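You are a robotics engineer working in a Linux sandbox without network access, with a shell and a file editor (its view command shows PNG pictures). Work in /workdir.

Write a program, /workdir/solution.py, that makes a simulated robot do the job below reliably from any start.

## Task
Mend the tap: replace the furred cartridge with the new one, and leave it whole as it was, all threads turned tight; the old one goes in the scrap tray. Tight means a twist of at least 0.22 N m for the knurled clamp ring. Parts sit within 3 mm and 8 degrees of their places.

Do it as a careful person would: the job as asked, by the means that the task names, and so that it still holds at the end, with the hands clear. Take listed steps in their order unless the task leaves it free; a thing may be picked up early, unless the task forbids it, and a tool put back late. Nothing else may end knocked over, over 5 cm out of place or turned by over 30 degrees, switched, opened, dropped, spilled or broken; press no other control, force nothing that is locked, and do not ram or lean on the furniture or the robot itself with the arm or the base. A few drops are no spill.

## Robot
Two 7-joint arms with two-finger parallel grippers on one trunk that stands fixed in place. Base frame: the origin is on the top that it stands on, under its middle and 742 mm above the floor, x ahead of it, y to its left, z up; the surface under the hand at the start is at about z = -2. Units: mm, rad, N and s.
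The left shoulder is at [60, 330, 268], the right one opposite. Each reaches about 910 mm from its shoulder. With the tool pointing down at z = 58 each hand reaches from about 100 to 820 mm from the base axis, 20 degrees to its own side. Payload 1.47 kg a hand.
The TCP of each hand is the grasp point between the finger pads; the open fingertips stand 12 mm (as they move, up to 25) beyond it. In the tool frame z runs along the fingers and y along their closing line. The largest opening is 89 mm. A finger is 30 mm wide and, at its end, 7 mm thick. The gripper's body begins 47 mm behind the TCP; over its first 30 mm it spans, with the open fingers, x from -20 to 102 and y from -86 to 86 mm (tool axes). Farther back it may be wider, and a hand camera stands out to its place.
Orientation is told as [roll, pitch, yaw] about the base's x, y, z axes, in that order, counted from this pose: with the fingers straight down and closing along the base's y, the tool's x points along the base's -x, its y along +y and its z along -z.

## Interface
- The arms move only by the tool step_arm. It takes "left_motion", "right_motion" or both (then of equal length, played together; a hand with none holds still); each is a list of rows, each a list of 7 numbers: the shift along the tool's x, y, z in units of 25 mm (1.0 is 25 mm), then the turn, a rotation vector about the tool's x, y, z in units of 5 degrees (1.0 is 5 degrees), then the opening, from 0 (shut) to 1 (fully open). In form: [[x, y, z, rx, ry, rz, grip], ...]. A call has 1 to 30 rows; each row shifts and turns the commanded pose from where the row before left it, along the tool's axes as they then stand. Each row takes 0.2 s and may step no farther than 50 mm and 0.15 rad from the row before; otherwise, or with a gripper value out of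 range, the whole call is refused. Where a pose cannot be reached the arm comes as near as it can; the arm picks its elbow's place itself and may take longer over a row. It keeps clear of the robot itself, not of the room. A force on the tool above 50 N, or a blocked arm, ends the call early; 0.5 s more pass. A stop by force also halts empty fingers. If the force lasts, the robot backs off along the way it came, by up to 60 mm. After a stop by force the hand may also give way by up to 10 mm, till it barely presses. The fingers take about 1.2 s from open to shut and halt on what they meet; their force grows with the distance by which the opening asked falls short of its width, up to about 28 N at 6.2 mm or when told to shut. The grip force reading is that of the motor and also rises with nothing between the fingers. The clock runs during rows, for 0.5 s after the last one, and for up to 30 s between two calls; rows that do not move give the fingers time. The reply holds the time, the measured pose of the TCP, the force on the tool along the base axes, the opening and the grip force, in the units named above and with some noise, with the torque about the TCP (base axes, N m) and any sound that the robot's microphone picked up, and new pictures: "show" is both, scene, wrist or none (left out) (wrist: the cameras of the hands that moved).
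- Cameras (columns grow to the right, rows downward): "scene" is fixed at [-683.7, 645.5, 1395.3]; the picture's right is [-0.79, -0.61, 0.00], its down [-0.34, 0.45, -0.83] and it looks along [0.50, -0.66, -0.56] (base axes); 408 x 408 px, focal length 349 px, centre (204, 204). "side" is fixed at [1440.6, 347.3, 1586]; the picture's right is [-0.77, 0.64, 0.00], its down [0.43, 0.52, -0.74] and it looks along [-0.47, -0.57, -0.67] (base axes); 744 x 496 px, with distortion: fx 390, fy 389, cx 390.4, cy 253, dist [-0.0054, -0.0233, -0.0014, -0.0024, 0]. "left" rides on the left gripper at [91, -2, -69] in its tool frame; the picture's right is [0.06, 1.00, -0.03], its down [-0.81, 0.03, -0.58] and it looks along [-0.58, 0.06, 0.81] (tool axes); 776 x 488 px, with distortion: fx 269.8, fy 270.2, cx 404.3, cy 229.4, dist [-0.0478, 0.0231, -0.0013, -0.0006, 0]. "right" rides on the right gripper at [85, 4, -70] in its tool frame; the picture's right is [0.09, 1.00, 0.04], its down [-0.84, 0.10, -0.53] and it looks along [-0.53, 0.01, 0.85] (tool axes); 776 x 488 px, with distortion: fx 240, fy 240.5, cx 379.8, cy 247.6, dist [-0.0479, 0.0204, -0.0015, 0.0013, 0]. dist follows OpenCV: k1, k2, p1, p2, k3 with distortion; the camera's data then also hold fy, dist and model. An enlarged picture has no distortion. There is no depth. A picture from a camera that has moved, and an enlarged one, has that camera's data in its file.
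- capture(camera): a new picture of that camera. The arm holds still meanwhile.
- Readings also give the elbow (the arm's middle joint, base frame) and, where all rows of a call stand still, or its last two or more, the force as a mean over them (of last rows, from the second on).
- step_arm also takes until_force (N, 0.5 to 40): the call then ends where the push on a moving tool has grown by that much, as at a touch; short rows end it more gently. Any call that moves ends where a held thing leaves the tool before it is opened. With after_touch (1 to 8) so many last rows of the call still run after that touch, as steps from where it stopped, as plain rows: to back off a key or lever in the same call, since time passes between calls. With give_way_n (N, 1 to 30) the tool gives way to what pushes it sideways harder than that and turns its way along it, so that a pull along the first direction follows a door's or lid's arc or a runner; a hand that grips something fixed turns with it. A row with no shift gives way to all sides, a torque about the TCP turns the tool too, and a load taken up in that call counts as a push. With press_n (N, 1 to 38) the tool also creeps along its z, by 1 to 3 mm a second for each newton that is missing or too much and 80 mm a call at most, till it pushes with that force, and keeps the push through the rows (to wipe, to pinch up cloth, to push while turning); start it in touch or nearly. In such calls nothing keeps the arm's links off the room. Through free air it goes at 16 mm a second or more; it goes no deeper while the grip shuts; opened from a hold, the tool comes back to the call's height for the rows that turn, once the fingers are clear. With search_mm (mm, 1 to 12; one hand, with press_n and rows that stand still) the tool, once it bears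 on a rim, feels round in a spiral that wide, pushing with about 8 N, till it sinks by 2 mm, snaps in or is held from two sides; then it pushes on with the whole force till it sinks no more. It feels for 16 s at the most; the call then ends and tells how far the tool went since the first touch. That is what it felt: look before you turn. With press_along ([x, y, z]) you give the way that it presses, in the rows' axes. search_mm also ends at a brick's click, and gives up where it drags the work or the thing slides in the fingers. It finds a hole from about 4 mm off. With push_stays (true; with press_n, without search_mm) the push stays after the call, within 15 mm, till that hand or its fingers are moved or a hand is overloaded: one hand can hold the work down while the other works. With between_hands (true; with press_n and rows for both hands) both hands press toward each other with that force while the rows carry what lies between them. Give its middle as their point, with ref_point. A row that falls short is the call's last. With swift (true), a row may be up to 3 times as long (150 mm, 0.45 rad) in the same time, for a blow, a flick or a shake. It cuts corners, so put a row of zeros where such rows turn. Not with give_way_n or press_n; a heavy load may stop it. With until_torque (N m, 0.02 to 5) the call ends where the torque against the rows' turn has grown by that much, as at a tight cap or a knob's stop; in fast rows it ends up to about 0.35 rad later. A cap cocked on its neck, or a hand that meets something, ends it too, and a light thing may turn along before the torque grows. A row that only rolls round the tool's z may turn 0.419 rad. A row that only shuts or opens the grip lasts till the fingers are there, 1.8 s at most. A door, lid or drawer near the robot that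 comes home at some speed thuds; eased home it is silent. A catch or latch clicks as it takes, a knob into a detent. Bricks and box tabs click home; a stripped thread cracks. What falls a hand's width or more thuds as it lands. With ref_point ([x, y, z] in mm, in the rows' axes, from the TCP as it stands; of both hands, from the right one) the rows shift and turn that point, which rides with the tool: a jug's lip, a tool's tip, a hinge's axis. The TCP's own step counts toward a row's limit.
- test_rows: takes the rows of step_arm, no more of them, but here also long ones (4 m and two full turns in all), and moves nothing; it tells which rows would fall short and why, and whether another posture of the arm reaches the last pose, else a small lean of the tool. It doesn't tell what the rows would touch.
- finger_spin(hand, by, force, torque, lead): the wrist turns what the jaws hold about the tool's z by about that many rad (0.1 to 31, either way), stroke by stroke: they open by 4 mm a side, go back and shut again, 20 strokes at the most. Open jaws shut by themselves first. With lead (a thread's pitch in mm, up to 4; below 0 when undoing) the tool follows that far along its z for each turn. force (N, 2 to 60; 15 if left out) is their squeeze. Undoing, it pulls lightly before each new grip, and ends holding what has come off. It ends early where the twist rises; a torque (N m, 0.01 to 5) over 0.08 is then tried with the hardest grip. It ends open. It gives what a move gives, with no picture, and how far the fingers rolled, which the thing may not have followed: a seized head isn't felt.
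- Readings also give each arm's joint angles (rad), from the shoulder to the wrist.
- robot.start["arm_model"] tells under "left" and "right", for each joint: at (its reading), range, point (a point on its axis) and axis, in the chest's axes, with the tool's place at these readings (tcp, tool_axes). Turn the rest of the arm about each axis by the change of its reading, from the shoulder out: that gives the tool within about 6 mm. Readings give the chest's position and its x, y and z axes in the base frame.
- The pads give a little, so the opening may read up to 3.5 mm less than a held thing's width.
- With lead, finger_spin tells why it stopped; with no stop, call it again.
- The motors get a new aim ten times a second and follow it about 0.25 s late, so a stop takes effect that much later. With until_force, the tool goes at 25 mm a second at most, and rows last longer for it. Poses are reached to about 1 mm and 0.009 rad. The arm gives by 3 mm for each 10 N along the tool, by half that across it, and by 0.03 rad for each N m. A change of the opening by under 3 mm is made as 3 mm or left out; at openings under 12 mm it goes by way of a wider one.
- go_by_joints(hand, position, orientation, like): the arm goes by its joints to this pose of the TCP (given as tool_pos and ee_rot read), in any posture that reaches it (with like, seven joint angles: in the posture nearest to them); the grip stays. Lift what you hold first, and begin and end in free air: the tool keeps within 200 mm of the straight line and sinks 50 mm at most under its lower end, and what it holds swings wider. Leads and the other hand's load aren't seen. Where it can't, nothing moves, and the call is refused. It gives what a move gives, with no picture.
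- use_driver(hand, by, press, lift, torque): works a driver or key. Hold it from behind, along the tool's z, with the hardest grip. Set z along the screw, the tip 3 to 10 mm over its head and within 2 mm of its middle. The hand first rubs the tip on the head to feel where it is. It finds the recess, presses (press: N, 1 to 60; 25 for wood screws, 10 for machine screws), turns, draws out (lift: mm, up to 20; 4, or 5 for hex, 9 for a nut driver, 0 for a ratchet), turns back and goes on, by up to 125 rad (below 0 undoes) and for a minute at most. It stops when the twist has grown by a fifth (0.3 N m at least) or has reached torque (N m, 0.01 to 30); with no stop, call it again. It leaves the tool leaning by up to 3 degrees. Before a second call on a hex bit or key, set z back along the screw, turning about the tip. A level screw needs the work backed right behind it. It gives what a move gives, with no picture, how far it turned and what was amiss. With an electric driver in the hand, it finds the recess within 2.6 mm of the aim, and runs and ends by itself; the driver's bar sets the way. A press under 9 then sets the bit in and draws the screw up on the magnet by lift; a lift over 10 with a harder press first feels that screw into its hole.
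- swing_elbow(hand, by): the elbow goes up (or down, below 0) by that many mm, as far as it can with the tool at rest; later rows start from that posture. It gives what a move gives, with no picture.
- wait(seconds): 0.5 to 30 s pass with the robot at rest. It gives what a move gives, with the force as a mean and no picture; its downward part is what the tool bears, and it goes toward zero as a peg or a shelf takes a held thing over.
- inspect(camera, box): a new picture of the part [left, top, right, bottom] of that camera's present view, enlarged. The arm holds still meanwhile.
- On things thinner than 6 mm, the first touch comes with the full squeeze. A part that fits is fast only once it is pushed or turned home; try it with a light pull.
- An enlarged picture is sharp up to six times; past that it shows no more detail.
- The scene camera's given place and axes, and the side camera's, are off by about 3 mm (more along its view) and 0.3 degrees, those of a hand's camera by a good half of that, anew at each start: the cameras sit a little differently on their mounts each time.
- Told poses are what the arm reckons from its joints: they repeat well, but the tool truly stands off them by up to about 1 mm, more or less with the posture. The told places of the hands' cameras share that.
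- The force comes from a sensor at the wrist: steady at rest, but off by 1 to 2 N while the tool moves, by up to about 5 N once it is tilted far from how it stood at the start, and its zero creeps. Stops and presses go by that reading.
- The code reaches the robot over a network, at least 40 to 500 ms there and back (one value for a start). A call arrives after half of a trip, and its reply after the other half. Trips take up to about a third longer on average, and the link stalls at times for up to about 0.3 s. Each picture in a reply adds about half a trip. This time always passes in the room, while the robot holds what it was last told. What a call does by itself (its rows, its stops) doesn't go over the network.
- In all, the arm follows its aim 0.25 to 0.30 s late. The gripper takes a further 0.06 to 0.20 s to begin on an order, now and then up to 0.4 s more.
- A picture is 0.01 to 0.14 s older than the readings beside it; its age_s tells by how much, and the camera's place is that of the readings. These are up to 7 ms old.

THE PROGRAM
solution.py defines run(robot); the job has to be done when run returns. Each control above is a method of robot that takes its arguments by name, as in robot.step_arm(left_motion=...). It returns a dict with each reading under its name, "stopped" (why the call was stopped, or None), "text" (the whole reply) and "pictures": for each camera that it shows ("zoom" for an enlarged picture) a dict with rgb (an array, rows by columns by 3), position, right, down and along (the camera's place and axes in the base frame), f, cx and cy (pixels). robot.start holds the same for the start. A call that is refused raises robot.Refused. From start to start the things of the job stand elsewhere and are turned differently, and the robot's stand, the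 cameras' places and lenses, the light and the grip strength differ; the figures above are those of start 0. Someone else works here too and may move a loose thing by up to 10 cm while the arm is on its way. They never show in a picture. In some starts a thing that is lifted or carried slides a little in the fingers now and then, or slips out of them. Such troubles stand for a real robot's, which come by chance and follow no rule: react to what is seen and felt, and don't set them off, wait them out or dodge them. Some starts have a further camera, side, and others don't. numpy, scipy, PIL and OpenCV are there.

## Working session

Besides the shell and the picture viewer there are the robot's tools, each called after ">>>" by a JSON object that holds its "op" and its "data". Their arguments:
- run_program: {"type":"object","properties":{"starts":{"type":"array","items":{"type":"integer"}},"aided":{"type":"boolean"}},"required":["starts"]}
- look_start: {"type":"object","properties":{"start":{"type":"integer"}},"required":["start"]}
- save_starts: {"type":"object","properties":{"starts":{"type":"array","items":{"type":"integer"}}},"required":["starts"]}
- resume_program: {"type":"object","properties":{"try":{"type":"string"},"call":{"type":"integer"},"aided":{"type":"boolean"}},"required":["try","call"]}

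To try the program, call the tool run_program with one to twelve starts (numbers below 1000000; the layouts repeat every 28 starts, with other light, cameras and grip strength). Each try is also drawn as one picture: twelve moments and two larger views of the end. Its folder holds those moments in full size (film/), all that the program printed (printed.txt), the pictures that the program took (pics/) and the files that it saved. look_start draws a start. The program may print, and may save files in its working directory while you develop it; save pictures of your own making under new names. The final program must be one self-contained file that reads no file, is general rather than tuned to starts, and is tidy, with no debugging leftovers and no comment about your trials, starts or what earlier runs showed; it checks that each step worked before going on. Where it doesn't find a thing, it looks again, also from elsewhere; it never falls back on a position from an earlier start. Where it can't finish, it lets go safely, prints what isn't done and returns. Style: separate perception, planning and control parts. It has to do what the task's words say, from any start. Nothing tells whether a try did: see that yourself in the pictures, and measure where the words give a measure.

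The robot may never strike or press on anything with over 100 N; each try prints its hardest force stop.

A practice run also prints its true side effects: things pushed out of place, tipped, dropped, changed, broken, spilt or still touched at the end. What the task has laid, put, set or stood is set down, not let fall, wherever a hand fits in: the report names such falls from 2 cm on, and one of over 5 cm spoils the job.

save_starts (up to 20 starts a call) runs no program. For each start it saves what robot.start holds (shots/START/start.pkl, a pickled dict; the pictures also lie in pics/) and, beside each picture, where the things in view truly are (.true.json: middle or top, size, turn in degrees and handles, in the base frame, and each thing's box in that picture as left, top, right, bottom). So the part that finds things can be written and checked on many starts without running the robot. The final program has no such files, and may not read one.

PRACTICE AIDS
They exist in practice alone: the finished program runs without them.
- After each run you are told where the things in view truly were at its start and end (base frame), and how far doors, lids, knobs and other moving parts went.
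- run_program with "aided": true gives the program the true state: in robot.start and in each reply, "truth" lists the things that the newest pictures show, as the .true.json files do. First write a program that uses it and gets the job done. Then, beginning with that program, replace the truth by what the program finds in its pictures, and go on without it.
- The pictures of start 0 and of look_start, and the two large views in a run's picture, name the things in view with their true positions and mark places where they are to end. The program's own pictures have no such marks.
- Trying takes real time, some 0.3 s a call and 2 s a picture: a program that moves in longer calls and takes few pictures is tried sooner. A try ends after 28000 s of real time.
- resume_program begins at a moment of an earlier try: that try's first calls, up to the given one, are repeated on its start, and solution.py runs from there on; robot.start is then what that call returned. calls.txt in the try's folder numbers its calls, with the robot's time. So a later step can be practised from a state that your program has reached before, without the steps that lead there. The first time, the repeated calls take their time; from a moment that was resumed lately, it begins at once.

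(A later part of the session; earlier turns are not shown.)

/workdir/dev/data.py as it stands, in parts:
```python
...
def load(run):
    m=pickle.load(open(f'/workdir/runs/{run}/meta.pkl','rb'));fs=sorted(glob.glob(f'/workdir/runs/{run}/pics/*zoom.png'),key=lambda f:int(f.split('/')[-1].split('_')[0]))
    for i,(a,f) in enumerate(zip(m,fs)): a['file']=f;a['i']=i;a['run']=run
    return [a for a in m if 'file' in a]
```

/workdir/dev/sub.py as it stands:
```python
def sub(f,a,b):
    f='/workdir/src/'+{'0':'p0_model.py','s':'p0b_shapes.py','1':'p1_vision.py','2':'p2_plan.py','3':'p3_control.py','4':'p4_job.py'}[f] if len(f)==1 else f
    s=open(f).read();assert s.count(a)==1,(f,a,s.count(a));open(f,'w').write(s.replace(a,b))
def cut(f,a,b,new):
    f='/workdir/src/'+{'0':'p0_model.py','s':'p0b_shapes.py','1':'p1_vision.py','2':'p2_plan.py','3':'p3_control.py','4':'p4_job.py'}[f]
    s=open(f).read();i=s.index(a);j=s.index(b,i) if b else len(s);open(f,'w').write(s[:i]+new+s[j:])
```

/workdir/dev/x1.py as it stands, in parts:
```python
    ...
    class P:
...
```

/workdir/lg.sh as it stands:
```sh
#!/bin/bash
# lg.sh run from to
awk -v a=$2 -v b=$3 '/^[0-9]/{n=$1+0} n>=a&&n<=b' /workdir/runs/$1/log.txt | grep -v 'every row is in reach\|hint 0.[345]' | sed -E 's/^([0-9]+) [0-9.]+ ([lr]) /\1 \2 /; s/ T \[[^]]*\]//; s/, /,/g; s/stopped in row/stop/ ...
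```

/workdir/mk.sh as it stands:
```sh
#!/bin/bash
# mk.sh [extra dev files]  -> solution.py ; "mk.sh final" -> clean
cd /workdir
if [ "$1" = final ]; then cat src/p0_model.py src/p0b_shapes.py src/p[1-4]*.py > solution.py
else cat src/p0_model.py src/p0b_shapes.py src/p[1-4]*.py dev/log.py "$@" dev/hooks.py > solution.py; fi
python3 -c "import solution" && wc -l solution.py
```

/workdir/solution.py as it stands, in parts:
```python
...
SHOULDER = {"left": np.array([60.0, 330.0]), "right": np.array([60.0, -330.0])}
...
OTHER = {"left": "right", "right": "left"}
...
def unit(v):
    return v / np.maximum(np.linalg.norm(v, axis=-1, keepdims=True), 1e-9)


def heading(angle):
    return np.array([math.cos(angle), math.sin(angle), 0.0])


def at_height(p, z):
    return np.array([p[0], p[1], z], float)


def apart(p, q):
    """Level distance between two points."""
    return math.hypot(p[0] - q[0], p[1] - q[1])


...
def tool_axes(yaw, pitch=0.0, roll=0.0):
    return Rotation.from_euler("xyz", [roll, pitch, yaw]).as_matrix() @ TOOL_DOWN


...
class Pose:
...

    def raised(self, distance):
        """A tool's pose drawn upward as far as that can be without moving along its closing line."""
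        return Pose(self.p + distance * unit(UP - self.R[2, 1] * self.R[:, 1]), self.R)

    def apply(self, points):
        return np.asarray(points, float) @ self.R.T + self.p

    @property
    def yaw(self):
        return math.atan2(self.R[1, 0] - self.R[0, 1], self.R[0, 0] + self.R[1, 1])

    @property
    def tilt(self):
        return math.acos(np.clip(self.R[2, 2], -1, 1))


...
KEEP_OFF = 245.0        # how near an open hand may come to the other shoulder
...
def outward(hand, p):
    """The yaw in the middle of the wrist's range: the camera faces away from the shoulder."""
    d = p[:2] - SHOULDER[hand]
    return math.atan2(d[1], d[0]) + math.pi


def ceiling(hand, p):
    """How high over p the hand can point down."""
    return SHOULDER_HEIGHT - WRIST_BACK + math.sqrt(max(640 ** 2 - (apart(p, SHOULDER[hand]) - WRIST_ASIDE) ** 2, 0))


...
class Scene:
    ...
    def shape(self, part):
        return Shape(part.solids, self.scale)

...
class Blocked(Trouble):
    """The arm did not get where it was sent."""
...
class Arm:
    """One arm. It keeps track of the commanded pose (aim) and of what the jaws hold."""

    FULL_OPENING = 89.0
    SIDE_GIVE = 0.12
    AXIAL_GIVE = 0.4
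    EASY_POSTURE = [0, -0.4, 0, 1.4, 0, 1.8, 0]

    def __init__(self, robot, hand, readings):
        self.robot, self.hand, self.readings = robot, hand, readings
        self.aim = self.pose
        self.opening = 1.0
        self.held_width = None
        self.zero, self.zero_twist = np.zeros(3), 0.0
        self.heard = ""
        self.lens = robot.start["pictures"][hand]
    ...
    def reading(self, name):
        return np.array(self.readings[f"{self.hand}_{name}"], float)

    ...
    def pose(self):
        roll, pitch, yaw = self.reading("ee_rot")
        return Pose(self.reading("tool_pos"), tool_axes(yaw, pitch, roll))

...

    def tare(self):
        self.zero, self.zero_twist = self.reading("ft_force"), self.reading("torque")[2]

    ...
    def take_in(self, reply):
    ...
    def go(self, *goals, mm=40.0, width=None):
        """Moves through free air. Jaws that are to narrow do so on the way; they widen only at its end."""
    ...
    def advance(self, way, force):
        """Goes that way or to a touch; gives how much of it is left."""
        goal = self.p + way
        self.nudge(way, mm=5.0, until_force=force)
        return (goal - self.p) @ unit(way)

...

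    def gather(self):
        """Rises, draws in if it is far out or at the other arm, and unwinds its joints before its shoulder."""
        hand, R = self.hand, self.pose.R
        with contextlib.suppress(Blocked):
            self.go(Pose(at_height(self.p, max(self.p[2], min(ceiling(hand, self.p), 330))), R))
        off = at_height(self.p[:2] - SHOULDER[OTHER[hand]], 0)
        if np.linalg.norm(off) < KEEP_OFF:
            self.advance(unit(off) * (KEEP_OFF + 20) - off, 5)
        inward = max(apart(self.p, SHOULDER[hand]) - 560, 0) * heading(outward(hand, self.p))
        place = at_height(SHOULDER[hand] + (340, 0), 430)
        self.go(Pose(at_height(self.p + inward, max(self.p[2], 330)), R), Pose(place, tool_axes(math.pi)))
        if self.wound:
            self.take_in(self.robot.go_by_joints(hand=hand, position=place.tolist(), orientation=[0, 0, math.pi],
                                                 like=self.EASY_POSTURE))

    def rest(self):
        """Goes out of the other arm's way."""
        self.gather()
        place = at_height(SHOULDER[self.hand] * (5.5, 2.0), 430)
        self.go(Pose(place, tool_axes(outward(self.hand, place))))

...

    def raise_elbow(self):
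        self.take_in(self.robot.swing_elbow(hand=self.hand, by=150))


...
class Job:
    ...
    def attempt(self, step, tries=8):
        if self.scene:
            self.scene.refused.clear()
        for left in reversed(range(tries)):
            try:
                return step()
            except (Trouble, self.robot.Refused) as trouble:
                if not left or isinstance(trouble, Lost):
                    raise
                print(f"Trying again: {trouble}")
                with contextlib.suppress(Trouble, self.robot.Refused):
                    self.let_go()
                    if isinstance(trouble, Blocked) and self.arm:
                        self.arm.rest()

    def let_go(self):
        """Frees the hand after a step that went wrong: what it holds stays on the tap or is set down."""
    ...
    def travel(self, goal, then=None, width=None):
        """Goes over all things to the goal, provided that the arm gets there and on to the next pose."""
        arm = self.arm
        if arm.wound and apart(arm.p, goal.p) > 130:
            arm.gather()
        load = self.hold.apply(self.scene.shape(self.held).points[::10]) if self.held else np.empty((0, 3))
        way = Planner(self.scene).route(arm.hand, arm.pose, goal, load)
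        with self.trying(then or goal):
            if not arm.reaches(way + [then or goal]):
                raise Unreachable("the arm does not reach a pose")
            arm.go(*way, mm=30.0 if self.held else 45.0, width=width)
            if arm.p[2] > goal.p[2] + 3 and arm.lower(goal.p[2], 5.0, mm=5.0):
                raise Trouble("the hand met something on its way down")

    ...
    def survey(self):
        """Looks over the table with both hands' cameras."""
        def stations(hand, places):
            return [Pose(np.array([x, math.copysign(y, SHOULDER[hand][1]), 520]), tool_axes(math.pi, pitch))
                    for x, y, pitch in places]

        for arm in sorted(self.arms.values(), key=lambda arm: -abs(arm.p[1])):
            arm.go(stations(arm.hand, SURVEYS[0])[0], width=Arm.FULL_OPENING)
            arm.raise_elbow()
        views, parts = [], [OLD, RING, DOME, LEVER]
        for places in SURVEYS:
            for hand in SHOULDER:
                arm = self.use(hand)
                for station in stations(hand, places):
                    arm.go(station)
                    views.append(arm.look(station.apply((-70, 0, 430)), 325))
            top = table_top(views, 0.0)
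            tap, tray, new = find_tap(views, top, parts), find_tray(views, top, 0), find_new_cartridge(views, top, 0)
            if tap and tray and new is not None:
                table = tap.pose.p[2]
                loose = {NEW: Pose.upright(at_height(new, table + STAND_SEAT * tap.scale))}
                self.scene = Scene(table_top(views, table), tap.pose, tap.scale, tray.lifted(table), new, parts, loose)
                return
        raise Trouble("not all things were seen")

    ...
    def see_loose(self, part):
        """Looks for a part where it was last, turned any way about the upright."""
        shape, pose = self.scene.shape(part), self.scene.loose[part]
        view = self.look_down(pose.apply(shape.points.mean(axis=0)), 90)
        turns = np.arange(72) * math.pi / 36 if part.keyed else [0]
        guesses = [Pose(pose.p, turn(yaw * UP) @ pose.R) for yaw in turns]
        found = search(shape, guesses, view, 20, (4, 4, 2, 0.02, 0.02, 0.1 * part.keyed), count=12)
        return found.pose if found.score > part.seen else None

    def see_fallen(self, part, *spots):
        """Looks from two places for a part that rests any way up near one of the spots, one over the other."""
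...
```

>>> {"op": "run_program", "data": {"starts": [280,287,289,310,311,312,313,316], "aided": true}}

```text
start 280: the program ran to its end; ended at 1095 s after 518 calls; force stops 0; side effects: none; picture: runs/031_start280/film.png
truly, at the start (base frame, mm): mixer tap middle [259.0, -230.0, 80.0], turned -98.0 degrees; new cartridge middle [193.0, 71.0, 43.0], turned 38.0 degrees; tap dome middle [268.0, -163.0, 164.0], turned -98.0 degrees; tap lever middle [263.0, -202.0, 198.0], turned -98.0 degrees; scrap tray top [194.0, 239.0, 2.0], turned -90.0 degrees; tap leaflet middle [626.0, -249.0, 130.0], turned -91.0 degrees
truly, at the end (base frame, mm): mixer tap middle [258.0, -230.0, 80.0], turned -98.0 degrees; new cartridge middle [266.0, -163.0, 163.0], turned -98.0 degrees; tap dome middle [268.0, -163.0, 164.0], turned -155.0 degrees; tap lever middle [262.0, -202.0, 198.0], turned -98.0 degrees; furred cartridge middle [198.0, 207.0, 35.0], turned 27.0 degrees; scrap tray top [194.0, 239.0, 2.0], turned -90.0 degrees
[95] the part left the fingers
[107] found dome tilt 1 z 1
[405] the dome has moved
[419] found dome tilt 0 z 2
[515] The tap is mended.
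[518] real 1181 cpu 117

start 287: the program ran to its end; ended at 1173 s after 615 calls; force stops 0; side effects: none; picture: runs/031_start287/film.png
truly, at the start (base frame, mm): mixer tap middle [269.0, -180.0, 85.0], turned -4.0 degrees; new cartridge middle [216.0, 200.0, 45.0], turned 93.0 degrees; tap dome middle [197.0, -175.0, 174.0], turned -4.0 degrees; tap lever middle [239.0, -178.0, 211.0], turned -4.0 degrees; scrap tray top [251.0, 352.0, 1.0], turned -101.0 degrees; cartridge stand middle [215.0, 200.0, 7.0], turned -87.0 degrees
truly, at the end (base frame, mm): mixer tap middle [269.0, -180.0, 85.0], turned -4.0 degrees; new cartridge middle [197.0, -177.0, 173.0], turned -4.0 degrees; tap dome middle [197.0, -176.0, 174.0], turned -3.0 degrees; tap lever middle [239.0, -178.0, 211.0], turned -4.0 degrees; furred cartridge middle [273.0, 367.0, 37.0], turned 79.0 degrees; scrap tray top [251.0, 352.0, 1.0], turned -101.0 degrees
[67] the part left the fingers
[79] found lever tilt 1 z 63
[612] The tap is mended.
[615] real 1265 cpu 87

start 289: the program ran to its end; ended at 483 s after 267 calls; force stops 0; side effects: none; picture: runs/031_start289/film.png
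truly, at the start (base frame, mm): mixer tap middle [393.0, -197.0, 83.0], turned -87.0 degrees; new cartridge middle [224.0, 92.0, 43.0], turned -7.0 degrees; tap dome middle [389.0, -126.0, 172.0], turned -87.0 degrees; tap lever middle [391.0, -168.0, 208.0], turned -87.0 degrees; scrap tray top [231.0, 290.0, -1.0], turned -84.0 degrees
truly, at the end (base frame, mm): mixer tap middle [393.0, -196.0, 83.0], turned -87.0 degrees; new cartridge middle [389.0, -144.0, 190.0], turned -108.0 degrees; knurled clamp ring middle [426.0, 245.0, 3.0], turned -168.0 degrees; tap dome middle [404.0, 100.0, 10.0], turned -86.0 degrees; tap lever middle [144.0, -98.0, 13.0], turned -135.0 degrees; scrap tray top [231.0, 290.0, -1.0], turned -84.0 degrees
[235] the arm fell short
[243] the arm does not reach a pose
[246] the arm does not reach a pose
[249] the arm does not reach a pose
[252] the arm does not reach a pose
[255] the arm does not reach a pose
[258] the arm does not reach a pose
[261] Stopped: the arm does not reach a pose
[267] real 514 cpu 41

start 310: the program ran to its end; ended at 886 s after 499 calls; force stops 0; side effects: none; picture: runs/031_start310/film.png
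truly, at the start (base frame, mm): mixer tap middle [283.0, -88.0, 76.0], turned -59.0 degrees; new cartridge middle [222.0, 300.0, 39.0], turned -24.0 degrees; tap dome middle [248.0, -31.0, 158.0], turned -59.0 degrees; tap lever middle [269.0, -64.0, 192.0], turned -59.0 degrees; scrap tray top [189.0, 507.0, -1.0], turned -64.0 degrees; tap leaflet middle [638.0, -15.0, 128.0], turned -89.0 degrees; cartridge stand middle [223.0, 301.0, 5.0], turned -79.0 degrees
truly, at the end (base frame, mm): mixer tap middle [283.0, -88.0, 76.0], turned -59.0 degrees; new cartridge middle [248.0, -32.0, 157.0], turned -59.0 degrees; tap dome middle [249.0, -31.0, 158.0], turned -60.0 degrees; tap lever middle [269.0, -64.0, 192.0], turned -59.0 degrees; furred cartridge middle [193.0, 506.0, 32.0], turned 58.0 degrees; scrap tray top [189.0, 507.0, -1.0], turned -64.0 degrees
[496] The tap is mended.
[499] real 929 cpu 53

start 311: the program ran to its end; ended at 931 s after 517 calls; force stops 0; side effects: none; picture: runs/031_start311/film.png
truly, at the start (base frame, mm): mixer tap middle [188.0, -104.0, 76.0], turned -96.0 degrees; new cartridge middle [254.0, 242.0, 40.0], turned -55.0 degrees; tap dome middle [195.0, -39.0, 157.0], turned -96.0 degrees; tap lever middle [191.0, -77.0, 190.0], turned -96.0 degrees; scrap tray top [253.0, 400.0, 0.0], turned -90.0 degrees; cartridge stand middle [255.0, 243.0, 5.0], turned -86.0 degrees
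truly, at the end (base frame, mm): mixer tap middle [188.0, -105.0, 76.0], turned -96.0 degrees; new cartridge middle [193.0, -40.0, 156.0], turned -97.0 degrees; tap dome middle [195.0, -40.0, 157.0], turned -92.0 degrees; tap lever middle [190.0, -78.0, 190.0], turned -96.0 degrees; furred cartridge middle [267.0, 414.0, 33.0], turned -2.0 degrees; scrap tray top [253.0, 400.0, 0.0], turned -90.0 degrees
[245] the part left the fingers
[257] found new cartridge tilt 0 z 2
[514] The tap is mended.
[517] real 1027 cpu 84

start 312: the program ran to its end; ended at 1483 s after 810 calls; force stops 0; side effects: none; picture: runs/031_start312/film.png
truly, at the start (base frame, mm): mixer tap middle [306.0, -216.0, 77.0], turned -126.0 degrees; new cartridge middle [235.0, 149.0, 39.0], turned 152.0 degrees; tap dome middle [346.0, -161.0, 163.0], turned -126.0 degrees; tap lever middle [323.0, -193.0, 198.0], turned -126.0 degrees; scrap tray top [208.0, 328.0, -3.0], turned -93.0 degrees; tap leaflet middle [591.0, -193.0, 126.0], turned -88.0 degrees
truly, at the end (base frame, mm): mixer tap middle [306.0, -216.0, 77.0], turned -127.0 degrees; new cartridge middle [346.0, -160.0, 162.0], turned -129.0 degrees; tap dome middle [347.0, -161.0, 163.0], turned -127.0 degrees; tap lever middle [324.0, -193.0, 198.0], turned -126.0 degrees; scrap tray top [208.0, 328.0, -3.0], turned -93.0 degrees
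[285] the part left the fingers
[297] found new cartridge tilt 91 z 17
[580] the lever has moved
[598] found lever tilt 0 z 0
[614] it found no way there; nothing moved
[640] it found no way there; nothing moved
[666] it found no way there; nothing moved
[692] it found no way there; nothing moved
[718] the part left the fingers
[730] found lever tilt 1 z 0
[803] The tap is mended.
[806] real 1545 cpu 149

start 313: the program ran to its end; ended at 919 s after 490 calls; force stops 0; side effects: none; picture: runs/031_start313/film.png
truly, at the start (base frame, mm): mixer tap middle [268.0, 369.0, 82.0], turned 83.0 degrees; new cartridge middle [250.0, 32.0, 43.0], turned -65.0 degrees; tap dome middle [259.0, 299.0, 170.0], turned 83.0 degrees; tap lever middle [264.0, 339.0, 206.0], turned 83.0 degrees; scrap tray top [198.0, -159.0, 0.0], turned 88.0 degrees
truly, at the end (base frame, mm): mixer tap middle [267.0, 368.0, 82.0], turned 83.0 degrees; new cartridge middle [260.0, 298.0, 169.0], turned 82.0 degrees; tap dome middle [258.0, 298.0, 170.0], turned 83.0 degrees; tap lever middle [264.0, 339.0, 206.0], turned 82.0 degrees; furred cartridge middle [216.0, -128.0, 35.0], turned 29.0 degrees; scrap tray top [198.0, -159.0, 0.0], turned 88.0 degrees
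[487] The tap is mended.
[490] real 979 cpu 50

start 316: the program ran to its end; ended at 1075 s after 506 calls; force stops 0; side effects: none; picture: runs/031_start316/film.png
truly, at the start (base frame, mm): mixer tap middle [318.0, -164.0, 85.0], turned -154.0 degrees; new cartridge middle [256.0, 167.0, 44.0], turned 5.0 degrees; tap dome middle [383.0, -131.0, 176.0], turned -154.0 degrees; tap lever middle [345.0, -150.0, 213.0], turned -154.0 degrees; scrap tray top [228.0, 362.0, -1.0], turned -77.0 degrees
truly, at the end (base frame, mm): mixer tap middle [318.0, -164.0, 85.0], turned -154.0 degrees; new cartridge middle [383.0, -131.0, 175.0], turned -155.0 degrees; tap dome middle [384.0, -132.0, 176.0], turned -153.0 degrees; tap lever middle [346.0, -151.0, 213.0], turned -154.0 degrees; furred cartridge middle [229.0, 378.0, 35.0], turned -80.0 degrees; scrap tray top [228.0, 362.0, -1.0], turned -77.0 degrees
[301] the clamp ring has moved
[315] found clamp ring tilt 0 z 1
[503] The tap is mended.
[506] real 1173 cpu 86
```

```bash
cd /workdir && ./lg.sh 031_start289 205 248 260
```

```text
205 l 6 [235.9,271.4,84.5] [-0.3,1.1,156.3] F [0.0,0.3,-0.6] w 24.2 28.4 el 307 j1.1,-1.5,-1.1  
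206 l 19 [235.9,271.3,64.2] [-0.3,1.1,156.2] F [-0.2,0.3,0.6] w 24.2 27.6 el 315 j1.1,-1.5,-1.2 {'until_force': 3.5} stop 11 (left hand): ; the commanded pose now lies on the row's line,as far along as the tool got
207 l 3 [235.9,271.3,64.1] [-0.2,1.1,156.2] F [0.2,0.1,-0.2] w 46.0 0.0 el 315 j1.1,-1.5,-1.2  
208 l 3 [235.9,271.5,114.8] [-0.3,1.2,156.2] F [0.2,0.5,-0.6] w 46.0 0.1 el 309 j1.2,-1.5,-0.9  
# > in_tray 
210 l 8 [260.9,263.2,304.0] [0.3,-0.2,161.5] F [0.5,0.5,-0.2] w 46.0 0.1 el 400 j1.4,-1.3,-0.5  
211 l 3 [261.0,263.2,304.0] [0.3,-0.2,161.8] F [0.4,0.4,-0.5] w 88.9 0.0 el 400 j1.4,-1.3,-0.5  
212 PIC 26 left see_loose furred cartridge rt 451
# < see_loose furred cartridge 0.66 err [0.1,0.9,0.6] yaw -0.2 t 0.2/0
214 l 6 [265.2,285.2,304.9] [-0.3,0.0,167.5] F [0.4,0.3,-0.3] w 88.9 0.0 el 395 j1.4,-1.3,-0.5  
215 PIC 27 left in_tray  rt 455
# > fetch new cartridge
217 l 13 [227.4,93.5,305.8] [0.0,-0.1,125.1] F [0.2,0.3,-0.7] w 88.9 0.0 el 484 j1.9,-0.9,-0.6  
218 PIC 28 left see_loose new cartridge rt 460
# < see_loose new cartridge 0.65 err [0.1,1.5,-1.6] yaw -0.2 t 0.4/0
# > pick new cartridge left 0.05 w24 pitch 0
220 l 11 [223.3,94.9,124.6] [-0.2,0.6,102.4] F [-0.1,0.2,-0.2] w 46.4 0.2 el 466 j2.0,-0.9,-1.0  
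221 r wait [330.6,-659.9,431.3] [0.3,-0.1,129.6] F [-0.1,-0.1,0.2] w 88.9 0.1 el 565 j-0.5,-0.1,-0.4 {'seconds': 0.5} 
222 PIC 29 left pick new cartridge rt 466
223 r wait [330.6,-659.9,431.3] [0.3,-0.1,129.6] F [-0.1,0.0,0.4] w 88.9 0.0 el 565 j-0.5,-0.1,-0.4 {'seconds': 0.5} 
224 PIC 30 left pick new cartridge rt 467
# > close_on new cartridge left 0.05 w24 pitch 0
225 l 3 [224.7,95.0,124.6] [0.1,0.2,102.9] F [0.2,0.5,-0.4] w 46.4 0.0 el 467 j2.0,-0.9,-1.1  
226 l 13 [224.3,95.0,71.3] [0.1,0.1,103.0] F [0.2,0.4,-0.3] w 46.4 0.1 el 487 j2.1,-0.8,-1.3 {'until_force': 7} 
227 l 3 [224.3,94.9,71.3] [0.1,0.1,103.0] F [0.1,0.6,-0.2] w 24.6 28.0 el 487 j2.1,-0.8,-1.3  
228 l 3 [224.3,94.9,71.3] [0.1,0.1,103.0] F [0.2,0.4,-0.3] w 24.6 27.7 el 487 j2.1,-0.8,-1.3  
# < close_on new cartridge 0.75 err [0.2,1.6,0.5] yaw 0.1 t 0.0/0
229 l 6 [223.9,95.3,91.3] [0.1,0.1,103.0] F [0.0,0.1,-1.0] w 24.6 27.7 el 478 j2.0,-0.8,-1.2  
# > enter new cartridge
231 l 20 [367.6,-74.4,268.9] [0.3,-0.1,22.4] F [0.4,0.3,-1.3] w 24.6 27.5 el 466 j2.9,-0.9,-1.4  
232 r wait [330.6,-659.9,431.3] [0.3,-0.1,129.6] F [-0.1,-0.2,0.2] w 88.9 0.1 el 565 j-0.5,-0.1,-0.4 {'seconds': 0.5} 
233 PIC 31 left see_held new cartridge rt 481
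# < see_held new cartridge 0.78 err [1.2,1.1,-0.1] yaw 0.7 t 0.2/0 hold [-0.2  0.3 -0.1]
234 PIC 32 left see_tap new cartridge rt 483
# < see_tap new cartridge 0.78 err [0.4,0.6,-0.2] yaw -0.2 t 0.1/0 s 1.062
235 l 6 [387.1,-115.6,260.5] [-0.1,0.2,22.8] F [0.4,0.7,-1.0] w 24.6 28.1 el 455 j3.1,-0.9,-1.6  left hand out of reach,approached as far as the arm can: row 4 (row 4: joint 1 at its end (1 is at the shoulder); short by 10.0 mm and 0.0 rad)
# ! enter new cartridge 0.78
# PRINT Trying again: the arm fell short
# > let_go new cartridge
# > park new cartridge
236 l 2 [388.1,-115.1,268.8] [-0.1,0.3,22.9] F [0.3,0.4,-1.1] w 24.6 27.5 el 457 j3.1,-0.9,-1.6  left hand out of reach,approached as far as the arm can: row 1 (row 1: joint 1 at its end (1 is at the shoulder); short by 27.0 mm and 0.0 rad)
237 l 24 [388.5,-114.2,275.3] [-0.5,0.0,22.9] F [0.1,0.5,-1.2] w 24.6 27.9 el 460 j3.1,-0.9,-1.6  left hand out of reach,approached as far as the arm can: row 1 (row 1: joint 1 at its end (1 is at the shoulder); short by 24.0 mm and 0.0 rad)
# ! park new cartridge 0.78
238 l 30 [388.7,-114.5,234.4] [-0.5,0.0,22.9] F [0.1,0.4,0.2] w 24.6 27.8 el 450 j3.0,-0.9,-1.6 {'until_force': 4} stop 16 (left hand): ; the commanded pose now lies on the row's line,as far along as the tool got
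239 l 3 [388.7,-114.5,234.3] [-0.5,0.0,22.9] F [0.1,0.3,-0.4] w 46.4 0.0 el 450 j3.0,-0.9,-1.6  
240 l 3 [391.0,-113.2,286.1] [-0.6,0.0,23.3] F [0.3,0.6,-0.7] w 46.0 0.0 el 463 j3.1,-0.8,-1.6  
241 l 2 [391.1,-113.2,285.9] [-0.6,0.0,23.4] F [0.5,0.5,-0.7] w 46.0 0.1 el 463 j3.1,-0.8,-1.6  left hand out of reach,approached as far as the arm can: row 1 (row 1: joint 1 at its end (1 is at the shoulder); short by 21.0 mm and 0.0 rad)
242 l 24 [390.8,-113.1,291.4] [-0.7,0.0,23.3] F [0.2,0.6,-0.7] w 46.0 0.0 el 466 j3.1,-0.8,-1.6  left hand out of reach,approached as far as the arm can: row 1 (row 1: joint 1 at its end (1 is at the shoulder); short by 16.0 mm and 0.0 rad)
# > draw_off new cartridge
243 test left hand would fall short: row 2,3,4 (row 2: joint 1 at its end (1 is at the shoulder); short by 24.0 mm and 0.157 rad; another posture of the arm reaches th
# ! draw_off new cartridge 0.78
# PRINT Trying again: the arm does not reach a pose
# > let_go 
244 l 3 [391.1,-112.9,291.2] [-0.7,0.0,23.4] F [0.0,0.6,-0.6] w 67.9 0.0 el 466 j3.1,-0.8,-1.6  
245 l 3 [392.8,-112.3,301.5] [-1.4,0.2,23.9] F [0.4,0.2,-0.3] w 67.9 0.1 el 470 j3.1,-0.8,-1.6  left hand out of reach,approached as far as the arm can: row 1 (row 1: joint 1 at its end (1 is at the shoulder); short by 7.0 mm and 0.0 rad)
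# ! let_go  0.78
# > draw_off new cartridge
246 test left hand would fall short: row 2,3,4 (row 2: joint 1 at its end (1 is at the shoulder); short by 33.0 mm and 0.192 rad; another posture of the arm reaches th
# ! draw_off new cartridge 0.78
# PRINT Trying again: the arm does not reach a pose
# > let_go 
247 l 3 [392.8,-112.3,301.4] [-1.4,0.2,23.9] F [0.4,0.2,-0.4] w 88.9 0.1 el 470 j3.1,-0.8,-1.6  
248 l 3 [395.1,-110.3,311.1] [-1.6,0.2,24.0] F [0.2,0.5,-0.5] w 88.9 0.0 el 472 j3.1,-0.8,-1.6  left hand out of reach,approached as far as the arm can: row 1 (row 1: joint 1 at its end (1 is at the shoulder); short by 7.0 mm and 0.0 rad)
# ! let_go  0.78
# > draw_off new cartridge
```

```bash
cd /workdir && ./lg.sh 031_start312 596 625 200; tail -3 /tmp/t22.txt
```

```text
596 l 9 [228.7,82.2,302.3] [0.2,0.2,148.7] F [0.0,-0.2,0.5] w 86.4 0.1 el 489 j-1.2,0.9,2.5  
597 l 3 [228.7,82.1,302.4] [0.2,0.2,148.7] F [0.3,-0.4,0.5] w 86.4 0.1 el 490 j-1.2,0.9,2.5  
598 PIC 69 left see_fallen lever rt 1187
# < see_fallen lever 0.63 err [0.4,-0.2,1.0] yaw -0.3 t 0.3/0
# PRINT found lever tilt 0 z 0
# > pick lever left 0.23 w43 pitch 0
600 l 22 [133.7,10.7,75.1] [-0.4,0.0,-139.3] F [0.2,-0.3,0.5] w 64.3 0.0 el 563 j-1.1,0.2,2.4  
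601 r wait [330.5,-659.6,431.1] [0.1,-0.1,129.5] F [0.5,0.0,-0.6] w 89.0 0.0 el 565 j-0.4,-0.1,-0.5 {'seconds': 0.5} 
602 PIC 70 left pick lever rt 1197
603 r wait [330.4,-659.6,431.1] [0.1,-0.1,129.5] F [0.6,-0.1,-0.6] w 89.0 0.0 el 565 j-0.4,-0.1,-0.5 {'seconds': 0.5} 
604 PIC 71 left pick lever rt 1198
# > close_on lever left 0.23 w43 pitch 0
605 l 3 [132.3,10.5,75.2] [0.2,-0.1,-138.5] F [0.4,-0.2,0.3] w 64.3 0.0 el 563 j-1.1,0.2,2.5  
606 l 3 [133.7,10.5,75.2] [-0.3,-0.1,-138.5] F [0.3,-0.2,0.2] w 64.3 0.0 el 562 j-1.1,0.2,2.5  
607 l 3 [133.7,10.5,75.2] [-0.3,-0.1,-138.5] F [0.4,-0.2,0.3] w 64.3 0.1 el 562 j-1.1,0.2,2.5  
608 l 3 [132.9,11.2,75.4] [0.2,-0.1,-138.5] F [0.2,-0.1,0.4] w 64.3 0.0 el 563 j-1.1,0.2,2.5  
609 l 14 [132.8,10.9,20.7] [0.2,-0.1,-138.5] F [0.3,-0.6,0.4] w 64.3 0.1 el 560 j-1.0,-0.0,2.4 {'until_force': 7} 
610 l 3 [132.7,11.0,20.7] [0.1,0.3,-138.5] F [0.2,-0.2,0.4] w 43.2 26.8 el 560 j-1.0,-0.0,2.4  
611 l 3 [132.7,11.0,20.7] [0.1,0.3,-138.5] F [0.4,-0.3,0.2] w 43.2 27.1 el 560 j-1.0,-0.0,2.4  
# < close_on lever 0.80 err [-0.1,-0.1,0.6] yaw 0.6 t 0.0/0
612 l 6 [132.5,10.9,40.2] [0.1,0.4,-138.5] F [0.2,-0.2,-0.5] w 43.2 26.9 el 563 j-1.0,0.1,2.4  
# > enter lever
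613 l 8 [133.2,11.7,329.2] [0.1,0.5,-138.5] F [0.1,0.0,-0.5] w 43.2 27.2 el 538 j-1.2,0.6,2.7  
614 l 12 [400.2,332.4,428.4] [0.5,-0.4,-179.8] F [0.3,-0.5,-0.7] w 43.2 27.1 el 423 j-1.2,1.2,2.4  
# PRINT Trying again: it found no way there; nothing moved
# > let_go lever
# > park lever
616 l 25 [404.2,226.4,80.1] [-0.3,-0.2,112.5] F [0.2,-0.3,-0.8] w 43.2 26.8 el 258 j-1.2,1.6,1.8  
617 l 7 [404.9,226.7,56.0] [-0.3,-0.2,112.5] F [0.2,-0.2,-0.6] w 43.2 27.0 el 248 j-1.3,1.7,1.7 {'until_force': 5.0} 
# > set_down lever
618 PIC 72 left see_held lever rt 1223
# < see_held lever 0.90 err [0.0,0.3,0.2] yaw -0.3 t 0.4/0 hold [-0.5  0.2  0.8]
619 l 2 [404.1,225.8,40.2] [0.1,0.0,112.6] F [0.2,-0.3,-0.4] w 43.2 27.4 el 242 j-1.3,1.7,1.7  
620 l 18 [404.3,225.5,20.5] [0.1,0.0,112.6] F [-0.1,-0.4,0.4] w 43.2 26.7 el 235 j-1.3,1.7,1.6 {'until_force': 3.5} stop 10 (left hand): ; the commanded pose now lies on the row's line,as far along as
621 l 3 [404.3,225.5,20.4] [0.1,0.0,112.6] F [0.0,-0.4,0.3] w 65.3 0.1 el 235 j-1.3,1.7,1.6  
622 l 3 [403.8,225.9,70.0] [0.1,0.0,112.6] F [0.3,-0.1,0.2] w 65.3 0.1 el 252 j-1.3,1.7,1.7  
623 l 3 [403.8,226.0,70.5] [0.1,0.0,112.6] F [0.4,-0.1,0.3] w 87.0 0.1 el 252 j-1.3,1.7,1.7  
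624 l 3 [404.2,225.8,120.9] [0.0,0.1,112.6] F [0.2,-0.2,0.3] w 87.0 0.2 el 273 j-1.2,1.6,1.9  
# > fetch lever
025 27 33 new ca 0.55 e5 t90/90 lam 0.80 z-6
026 22 38 new ca 0.53 e5 t135/134 lam 0.84 z-4
372
```

```bash
cd /workdir && cat dev/x1.py; ls runs | grep '^0\(29\|30\)'; for r in runs/029* runs/030*; do cut -c1-230 $r/log.txt | sed -E 's/ F \[[^]]*\] T \[[^]]*\]//' | head -14; done; python3 - <<'E'
import pickle,numpy as np
d=pickle.load(open('/workdir/shots/28/start.pkl','rb'))
print(d['arm_model']['left'])
E
```

```text
def run(robot):
    R=dict(robot.start);robot.start['pictures']=robot.capture(camera='left')['pictures']
    a=Arm(robot,'left',R);a.opening=0.0;a.held_width=a.width
    g=robot.go_by_joints
    class P:
        Refused=robot.Refused
        def __getattr__(s,n):
            def f(**k):
                r=getattr(robot,n)(**k);print(n,r['clock'],r['left_joint angles'],r['left_elbow'],r['left_tool_pos'],r['left_ee_rot'],r['left_width'],r['stopped'],[l for l in r['text'].split('\n') if not l.startswith(('left_','right_','clock','chest'))]);return r
            return f
    a.robot=P();print(a.wound);p=a.pose;a.gather();print(a.wound);a.go(p.lifted(50));print(a.wound)
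029_start289
030_start289
{'at': [0.74927, -0.11153, 0.12566, 1.46224, 0.01414, 1.79001, -2.26404], 'range': [[-3.05433, 3.05433], [-2.02458, 2.05949], [-3.05433, 3.05433], [-0.05236, 3.15905], [-3.05433, 3.05433], [-1.65806, 3.10669], [-3.05433, 3.05433]], 'point': [[60.0, 330.0, 0.0], [60.0, 330.0, 0.0], [36.1, 352.2, 291.2], [69.5, 312.1, 297.0], [271.6, 67.3, 447.1], [271.6, 67.3, 447.1], [320.2, 8.9, 350.2]], 'axis': [[0.0, 0.0, -1.0], [0.6811, 0.7322, 0.0], [0.0815, -0.0758, -0.9938], [0.7669, 0.6416, 0.014], [-0.624, 0.7506, -0.2175], [0.769, 0.6393, 0.0001], [-0.0001, 0.0, 1.0]], 'slides': [False, False, False, False, False, False, False], 'tcp': [320.2, 8.9, 200.4], 'tool_axes': [[-1.0, -0.0003, -0.0001], [-0.0003, 1.0, 0.0], [0.0001, 0.0, -1.0]]}cut: runs/029_start289/log.txt: No such file or directory
cut: runs/030_start289/log.txt: No such file or directory
```

```bash
cd /workdir && cat > dev/jd.py <<'E'
import re,glob,sys,math
for f in sorted(glob.glob(f'/workdir/runs/{sys.argv[1]}/log.txt')):
    out=[];last={}
    for l in open(f):
        m=re.match(r'(\d+) \S+ ([lr]) (\S+) \[(.*?)\].* el (-?\d+) j(\S+)',l)
        if not m: continue
        p=[float(x) for x in m[4].split(',')];j=[float(x) for x in m[6].split(',')];s=1 if m[2]=='r' else -1
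        az=math.atan2(p[1]+330*s,p[0]-60);dev=s*j[0]-az;r=math.hypot(p[1]+330*s,p[0]-60)
        if m[3]=='go_by_joints': out.append(f'G{m[1]}')
        elif abs(dev-last.get(m[2],0))>0.45: out.append(f'{m[2]}{last.get(m[2],0):.1f}>{dev:.1f}(j1 {s*j[0]:.1f} e{m[5]})')
        last[m[2]]=dev
    print(f.split('/')[3],*out)
E
python3 dev/jd.py '031*'; python3 - <<'E'
import pickle
a=pickle.load(open('/tmp/t22_old.pkl','rb'));b=pickle.load(open('/tmp/t22.pkl','rb'))
seen={'furred cartridge':.4,'new cartridge':.45,'clamp ring':.4,'dome':.53,'lever':.55}
for x,y in zip(a,b):
    ok=lambda r:(r[3]>seen[r[2]],r[4]<10 or r[4]==999)
    if ok(x)[0]!=ok(y)[0] or (ok(y)[0] and not ok(y)[1]) or (y[3]>0.36 and not ok(y)[1]): print(x[:3],'old %.2f e%.0f new %.2f e%.0f t%.0f/%d'%(x[3],x[4],y[3],y[4],y[5],y[6]))
E
```

```text
031_start280 l-0.1>0.4(j1 0.2 e557) l0.8>0.2(j1 0.2 e558) l0.2>-0.3(j1 0.6 e565) r-0.6>0.0(j1 -0.0 e557) r0.0>0.5(j1 -0.4 e565) l-0.3>0.4(j1 -0.7 e527) l0.1>-0.5(j1 -1.2 e444) l-0.6>-1.4(j1 -2.1 e353) l-1.4>-2.0(j1 -2.0 e415) G226 l0.0>0.6(j1 -0.5 e520) l0.4>-0.2(j1 0.7 e564)
031_start287 l-0.4>0.1(j1 -0.1 e558) l0.5>-0.1(j1 -0.1 e557) l-0.1>-0.6(j1 0.3 e563) r-0.3>-0.8(j1 -0.1 e553) r-0.6>-1.1(j1 -0.3 e436) r-0.6>-0.1(j1 0.7 e492) r-0.1>-0.8(j1 -0.0 e422) r-0.6>-1.9(j1 -0.9 e545) r-1.9>-1.1(j1 -0.1 e552) r-0.9>-0.1(j1 0.7 e464) r-0.1>-0.8(j1 -0.0 e382) r-0.8>-0.1(j1 0.7 e467) r-0.1>-0.8(j1 0.0 e396) r-0.8>-0.0(j1 0.8 e466) r-0.0>-0.7(j1 0.1 e403) r-0.7>-0.0(j1 0.8 e467) r-0.0>-0.7(j1 0.1 e407) r-0.7>-0.0(j1 0.8 e469) r-0.0>-0.7(j1 0.1 e416) r-0.7>0.1(j1 0.9 e468) r0.1>-0.7(j1 0.1 e419) r-0.6>0.1(j1 0.9 e468) r0.1>-0.6(j1 0.2 e423) r-0.6>0.1(j1 0.9 e469) r0.2>-0.4(j1 0.5 e460) r-0.0>0.6(j1 -0.3 e565) l-0.6>0.2(j1 -0.4 e562) l0.0>-0.5(j1 0.4 e564) r0.6>-0.1(j1 0.7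 e503) r-0.3>1.0(j1 0.6 e457) r0.7>-0.1(j1 0.7 e467) r-0.1>0.6(j1 1.4 e435) r0.6>-0.2(j1 0.6 e464) r-0.2>0.5(j1 1.3 e444) r0.5>-0.2(j1 0.6 e462) r-0.2>0.5(j1 1.3 e451) r0.5>-0.3(j1 0.5 e462) r-0.3>0.4(j1 1.2 e454) r0.4>-0.3(j1 0.5 e455) r-0.3>0.4(j1 1.2 e457) r0.4>-0.3(j1 0.5 e463) r-0.3>0.3(j1 1.1 e460) r0.3>-0.4(j1 0.4 e452) r-0.4>0.3(j1 1.1 e461) r0.3>-0.2(j1 0.6 e464) r-0.3>0.3(j1 1.1 e464) r-0.2>0.5(j1 0.5 e555) r0.5>1.1(j1 0.2 e560)
031_start289 l-0.2>0.3(j1 0.1 e557) l0.7>0.1(j1 0.1 e558) l0.1>-0.5(j1 0.4 e565) r-0.3>-0.8(j1 -0.1 e553) r-0.8>-0.1(j1 -0.1 e558) r-0.1>0.4(j1 -0.5 e565) l-0.5>0.2(j1 -0.7 e508) l0.1>-0.8(j1 -1.1 e307) l-1.0>-2.0(j1 -2.9 e466) l-2.2>-1.3(j1 -1.3 e507) G266 l-0.0>-0.5(j1 0.4 e565)
031_start310 l0.6>-0.0(j1 0.0 e558) l-0.0>-0.5(j1 0.4 e565) r-0.8>-0.2(j1 -0.2 e557) r-0.2>0.3(j1 -0.6 e565) l-0.5>0.6(j1 -0.5 e561) l0.6>0.1(j1 0.1 e564) l-0.3>0.5(j1 -0.6 e564) l0.5>-0.2(j1 0.2 e527) l-0.3>0.2(j1 -0.0 e477) l0.4>-0.1(j1 -0.8 e549) l0.2>-0.3(j1 -0.2 e551) l-0.4>0.4(j1 -0.7 e553) l0.5>-0.0(j1 -0.2 e560) l0.6>-0.1(j1 -0.1 e558) l-0.1>-0.6(j1 0.3 e565)
031_start311 l0.6>0.0(j1 0.0 e558) l0.0>-0.5(j1 0.4 e565) r0.1>-0.4(j1 -0.2 e557) r-0.8>-0.2(j1 -0.2 e558) r-0.2>0.3(j1 -0.6 e564) l-0.5>0.6(j1 -0.6 e559) l0.7>0.2(j1 -0.1 e558) l0.3>0.8(j1 -0.4 e556) l0.8>0.0(j1 0.4 e489) l0.4>-0.2(j1 -0.6 e495) l0.0>0.5(j1 -0.7 e549) l0.4>-0.1(j1 -0.1 e558) l-0.1>-0.7(j1 0.2 e564)
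031_start312 l-0.2>0.3(j1 0.1 e557) l0.7>0.1(j1 0.1 e558) l0.1>-0.5(j1 0.4 e565) r0.0>-0.5(j1 -0.3 e554) r-0.5>-1.0(j1 -0.3 e546) r-1.0>-0.3(j1 -0.3 e556) r-0.3>0.3(j1 -0.6 e565) l-0.5>0.2(j1 -0.7 e507) l0.3>0.9(j1 0.1 e449) l0.3>-0.2(j1 0.7 e564) r0.3>-0.5(j1 0.5 e515) r-0.4>-1.9(j1 -0.6 e543) r-1.9>-1.1(j1 0.2 e381) r-1.1>-2.3(j1 -1.0 e555) r-2.4>-1.8(j1 -1.8 e505) G333 r0.0>0.5(j1 -0.4 e565) l-0.2>0.8(j1 -0.4 e493) l0.8>2.1(j1 1.0 e527) l2.3>0.8(j1 0.8 e546) l1.0>2.0(j1 1.0 e524) l2.3>0.9(j1 0.9 e542) l0.9>1.4(j1 0.6 e532) l2.0>1.4(j1 0.6 e535) l1.4>0.8(j1 0.8 e546) l0.8>2.1(j1 0.8 e532) l2.1>1.6(j1 0.3 e492) l2.5>1.2(j1 1.2 e423) l1.5>1.0(j1 0.9 e461) l1.0>1.6(j1 1.6 e480) G733 l0.2>-0.5(j1 -0.5 e555) l-0.5>-1.0(j1 -0.1 e562)
031_start313 l0.6>-0.1(j1 -0.1 e558) l-0.1>-0.6(j1 0.3 e564) r-0.6>0.0(j1 -0.0 e558) r0.0>0.5(j1 -0.4 e565) l-0.6>0.1(j1 -0.1 e491) l0.1>-0.4(j1 -0.6 e479) l-0.4>0.1(j1 -0.1 e467) l0.1>0.6(j1 0.4 e477) l0.4>-0.5(j1 -0.6 e457) l-0.2>-0.9(j1 -0.0 e553) l-0.4>0.3(j1 0.1 e455) l0.3>-0.4(j1 -0.6 e443) l-0.4>0.3(j1 0.1 e466) l0.3>-0.4(j1 -0.6 e443) l-0.4>0.3(j1 0.1 e453) l0.3>-0.4(j1 -0.6 e446) l-0.4>0.4(j1 0.2 e454) l0.4>-0.3(j1 -0.5 e448) l-0.4>0.4(j1 0.2 e453) l0.4>-0.3(j1 -0.5 e451) l-0.3>0.4(j1 0.2 e454) l0.4>-0.3(j1 -0.5 e450) l-0.3>0.4(j1 0.2 e453) l0.5>1.9(j1 0.7 e543) l1.7>0.4(j1 0.4 e555) l0.4>-0.1(j1 0.8 e564) r0.5>-0.5(j1 0.4 e476) r-0.7>-0.1(j1 -0.1 e557) r-0.1>0.5(j1 -0.4 e565) l-0.1>0.5(j1 0.2 e563) l0.7>2.1(j1 1.2 e529) l2.1>0.7(j1 0.7 e549) l0.9>0.1(j1 -0.1 e460) l0.1>0.8(j1 0.6 e397) l0.8>-0.0(j1 -0.2 e461) l-0.0>0.7(j1 0.5 e408) l0.7>-0.0(j1 -0.2 e461) l-0.0>0.7(j1 0.5 e420) l0.7>-0.1(j1 -0.3 e462) l-0.1>0.6(j1 0.4 e424) l0.6>-0.1(j1 -0.3 e463) l-0.1>0.6(j1 0.4 e429) l0.6>-0.1(j1 -0.3 e467) l-0.1>0.6(j1 0.4 e436) l0.6>-0.2(j1 -0.4 e458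) l-0.2>0.5(j1 0.3 e435) l0.5>-0.2(j1 -0.4 e467) l-0.2>0.5(j1 0.3 e441) l0.3>-0.4(j1 0.5 e565) l0.3>-0.3(j1 0.6 e565)
031_start316 l-0.1>0.4(j1 0.2 e557) l0.8>0.2(j1 0.2 e557) l0.2>-0.3(j1 0.6 e564) r0.4>-0.1(j1 0.1 e559) r-0.5>0.1(j1 0.1 e557) r0.1>0.6(j1 -0.3 e563) l-0.3>0.3(j1 -0.6 e505) l0.4>-0.1(j1 -0.1 e446) l-0.8>-2.4(j1 -2.4 e550) G293 l-0.0>0.5(j1 -0.4 e560) l0.3>-0.4(j1 -0.4 e557) l-0.4>-0.9(j1 -0.0 e562)
('025_start12', 40, 'lever') old 0.36 e272 new 0.44 e287 t102/90
('025_start12', 65, 'lever') old 0.35 e365 new 0.38 e375 t102/90
('025_start12', 163, 'lever') old 0.38 e431 new 0.37 e398 t48/90
('025_start12', 167, 'lever') old 0.35 e323 new 0.43 e345 t88/90
('025_start12', 201, 'lever') old 0.24 e322 new 0.40 e316 t105/90
('025_start12', 208, 'lever') old 0.41 e213 new 0.38 e198 t81/90
('025_start16', 78, 'dome') old 0.31 e234 new 0.40 e241 t101/0
('025_start2', 94, 'dome') old 0.34 e261 new 0.40 e259 t100/90
('025_start4', 38, 'furred cartridge') old 0.24 e228 new 0.38 e229 t156/0
('026_start12', 32, 'furred cartridge') old 0.41 e999 new 0.37 e999 t157/-1
('027_start13', 71, 'dome') old 0.28 e452 new 0.38 e441 t92/0
('028_start280', 16, 'lever') old 0.35 e147 new 0.38 e170 t108/71
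('028_start280', 43, 'lever') old 0.68 e217 new 0.31 e171 t100/71
('028_start287', 57, 'lever') old 0.54 e225 new 0.55 e224 t114/74
('028_start287', 80, 'lever') old 0.35 e428 new 0.40 e422 t114/74
('028_start287', 130, 'lever') old 0.20 e638 new 0.37 e621 t67/74
('028_start287', 178, 'lever') old 0.37 e398 new 0.40 e422 t114/74
('028_start287', 207, 'lever') old 0.41 e602 new 0.41 e602 t86/74
('028_start287', 222, 'lever') old 0.50 e510 new 0.40 e497 t87/74
('028_start287', 229, 'lever') old 0.36 e450 new 0.37 e437 t71/74
('028_start287', 236, 'lever') old 0.20 e644 new 0.36 e620 t68/74
```

```bash
cd /workdir && cut -c1-250 runs/029_start289/printed.txt | head -12; python3 - <<'E'
import sys;sys.path.insert(0,'dev')
from sub import *
cut('3','''    @property
    def wound(self):''','    def tare(self)','''    def wound(self, goal):
        """Whether shoulder and upper arm have turned far against each other, or too far for a move to the goal."""
        shoulder, _, upper_arm = self.reading("joint angles")[:3] * (1 if self.hand == "right" else -1)
        lead = shoulder + math.pi - outward(self.hand, self.p)
        return max(abs(lead), abs(upper_arm)) > 1.2 or abs(lead + outward(self.hand, goal) - math.pi) > 1.8

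''')
cut('3','    def gather(self):','    def rest(self)','''    def withdraw(self, goal):
        """Rises, draws in if it is far out or at the other arm, and goes to the goal."""
        hand, R = self.hand, self.pose.R
        with contextlib.suppress(Blocked):
            self.go(Pose(at_height(self.p, max(self.p[2], min(ceiling(hand, self.p), 330))), R))
        off = at_height(self.p[:2] - SHOULDER[OTHER[hand]], 0)
        if np.linalg.norm(off) < KEEP_OFF:
            self.advance(unit(off) * (KEEP_OFF + 20) - off, 5)
        inward = max(apart(self.p, SHOULDER[hand]) - 560, 0) * heading(outward(hand, self.p))
        self.go(Pose(at_height(self.p + inward, max(self.p[2], 330)), R), goal)

    def gather(self):
        """Goes before its shoulder, where the upper arm can stand upright, and unwinds its joints there."""
        place = at_height(SHOULDER[self.hand] + (self.UPRIGHT_REACH, 0), 430)
        for _ in range(5):
            with contextlib.suppress(Blocked):
                self.withdraw(Pose(place, tool_axes(math.pi)))
                break
            self.swing_elbow(-40)
        else:
            raise Blocked("the arm does not get free")
        self.swing_elbow(400)
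        with contextlib.suppress(self.robot.Refused):
            self.take_in(self.robot.go_by_joints(hand=self.hand, position=place.tolist(), orientation=[0, 0, math.pi],
                                                 like=self.EASY_POSTURE))

''')
cut('3','    def raise_elbow(self):',None,'''    def swing_elbow(self, rise):
        with contextlib.suppress(self.robot.Refused):
            self.take_in(self.robot.swing_elbow(hand=self.hand, by=rise))
''')
sub('3','    EASY_POSTURE = [0, -0.4, 0, 1.4, 0, 1.8, 0]\n','    UPRIGHT_REACH = 450.0\n    EASY_POSTURE = [0, -0.05, 0, 1.55, 0, 1.65, 0]\n')
sub('4','arm.raise_elbow()','arm.swing_elbow(150)')
sub('4','if arm.wound and apart','if arm.wound(goal.p) and apart')
sub('4','''                    self.let_go()
                    if isinstance(trouble, Blocked) and self.arm:
''','''                    self.let_go()
                with contextlib.suppress(Trouble, self.robot.Refused):
                    if isinstance(trouble, Blocked) and self.arm:
''')
sub('4','''        return found.pose if found.score > part.seen else None

    def hints''','''        sunk = self.scene.table - found.pose.apply(self.scene.shape(part).points)[:, 2].min()
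        return found.pose if found.score > part.seen and sunk < 15 else None

    def hints''')
s=open('dev/x1.py').read()
s=s[:s.index('    a.robot=P()')]+'    a.robot=P();p=a.pose;a.gather();a.gather()\n'
s=s.replace("r=getattr(robot,n)(**k);","\n                try: r=getattr(robot,n)(**k)\n                except robot.Refused as e: print(n,'REFUSED',e);raise\n                ")
open('dev/x1.py','w').write(s)
E
./mk.sh final; cat dev/x1.py >> solution.py; python3 -c "import solution"
```

```text
[2.833, -0.73, -1.497, 1.758, -0.738, 1.48, -1.304] [259.1, 339.1, 488.9] [366.5, -73.4, 268.5] [-0.405, -0.141, -0.433, 1.599, -0.054, 1.67, 0.051]
490.2 [2.896, -0.307, -1.824, 1.798, -0.318, 1.276, -1.593] [170.0, 305.0, 542.9] [366.9, -73.2, 268.6] [-0.002, -0.007, 0.396] ['left hand out of reach, approached as far as the arm can: row 1']
491.3 [3.007, -0.223, -1.984, 1.801, -0.22, 1.255, -1.663] [151.1, 294.0, 549.1] [367.2, -73.1, 268.8] [-0.002, -0.007, 0.396] ['left hand out of reach, approached as far as the arm can: row 1']
492.3 [3.007, -0.223, -1.984, 1.801, -0.222, 1.255, -1.663] [151.1, 294.0, 549.1] [367.1, -73.0, 268.7] [-0.002, -0.005, 0.396] ['left hand out of reach, approached as far as the arm can: row 1']
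1864 solution.py
```

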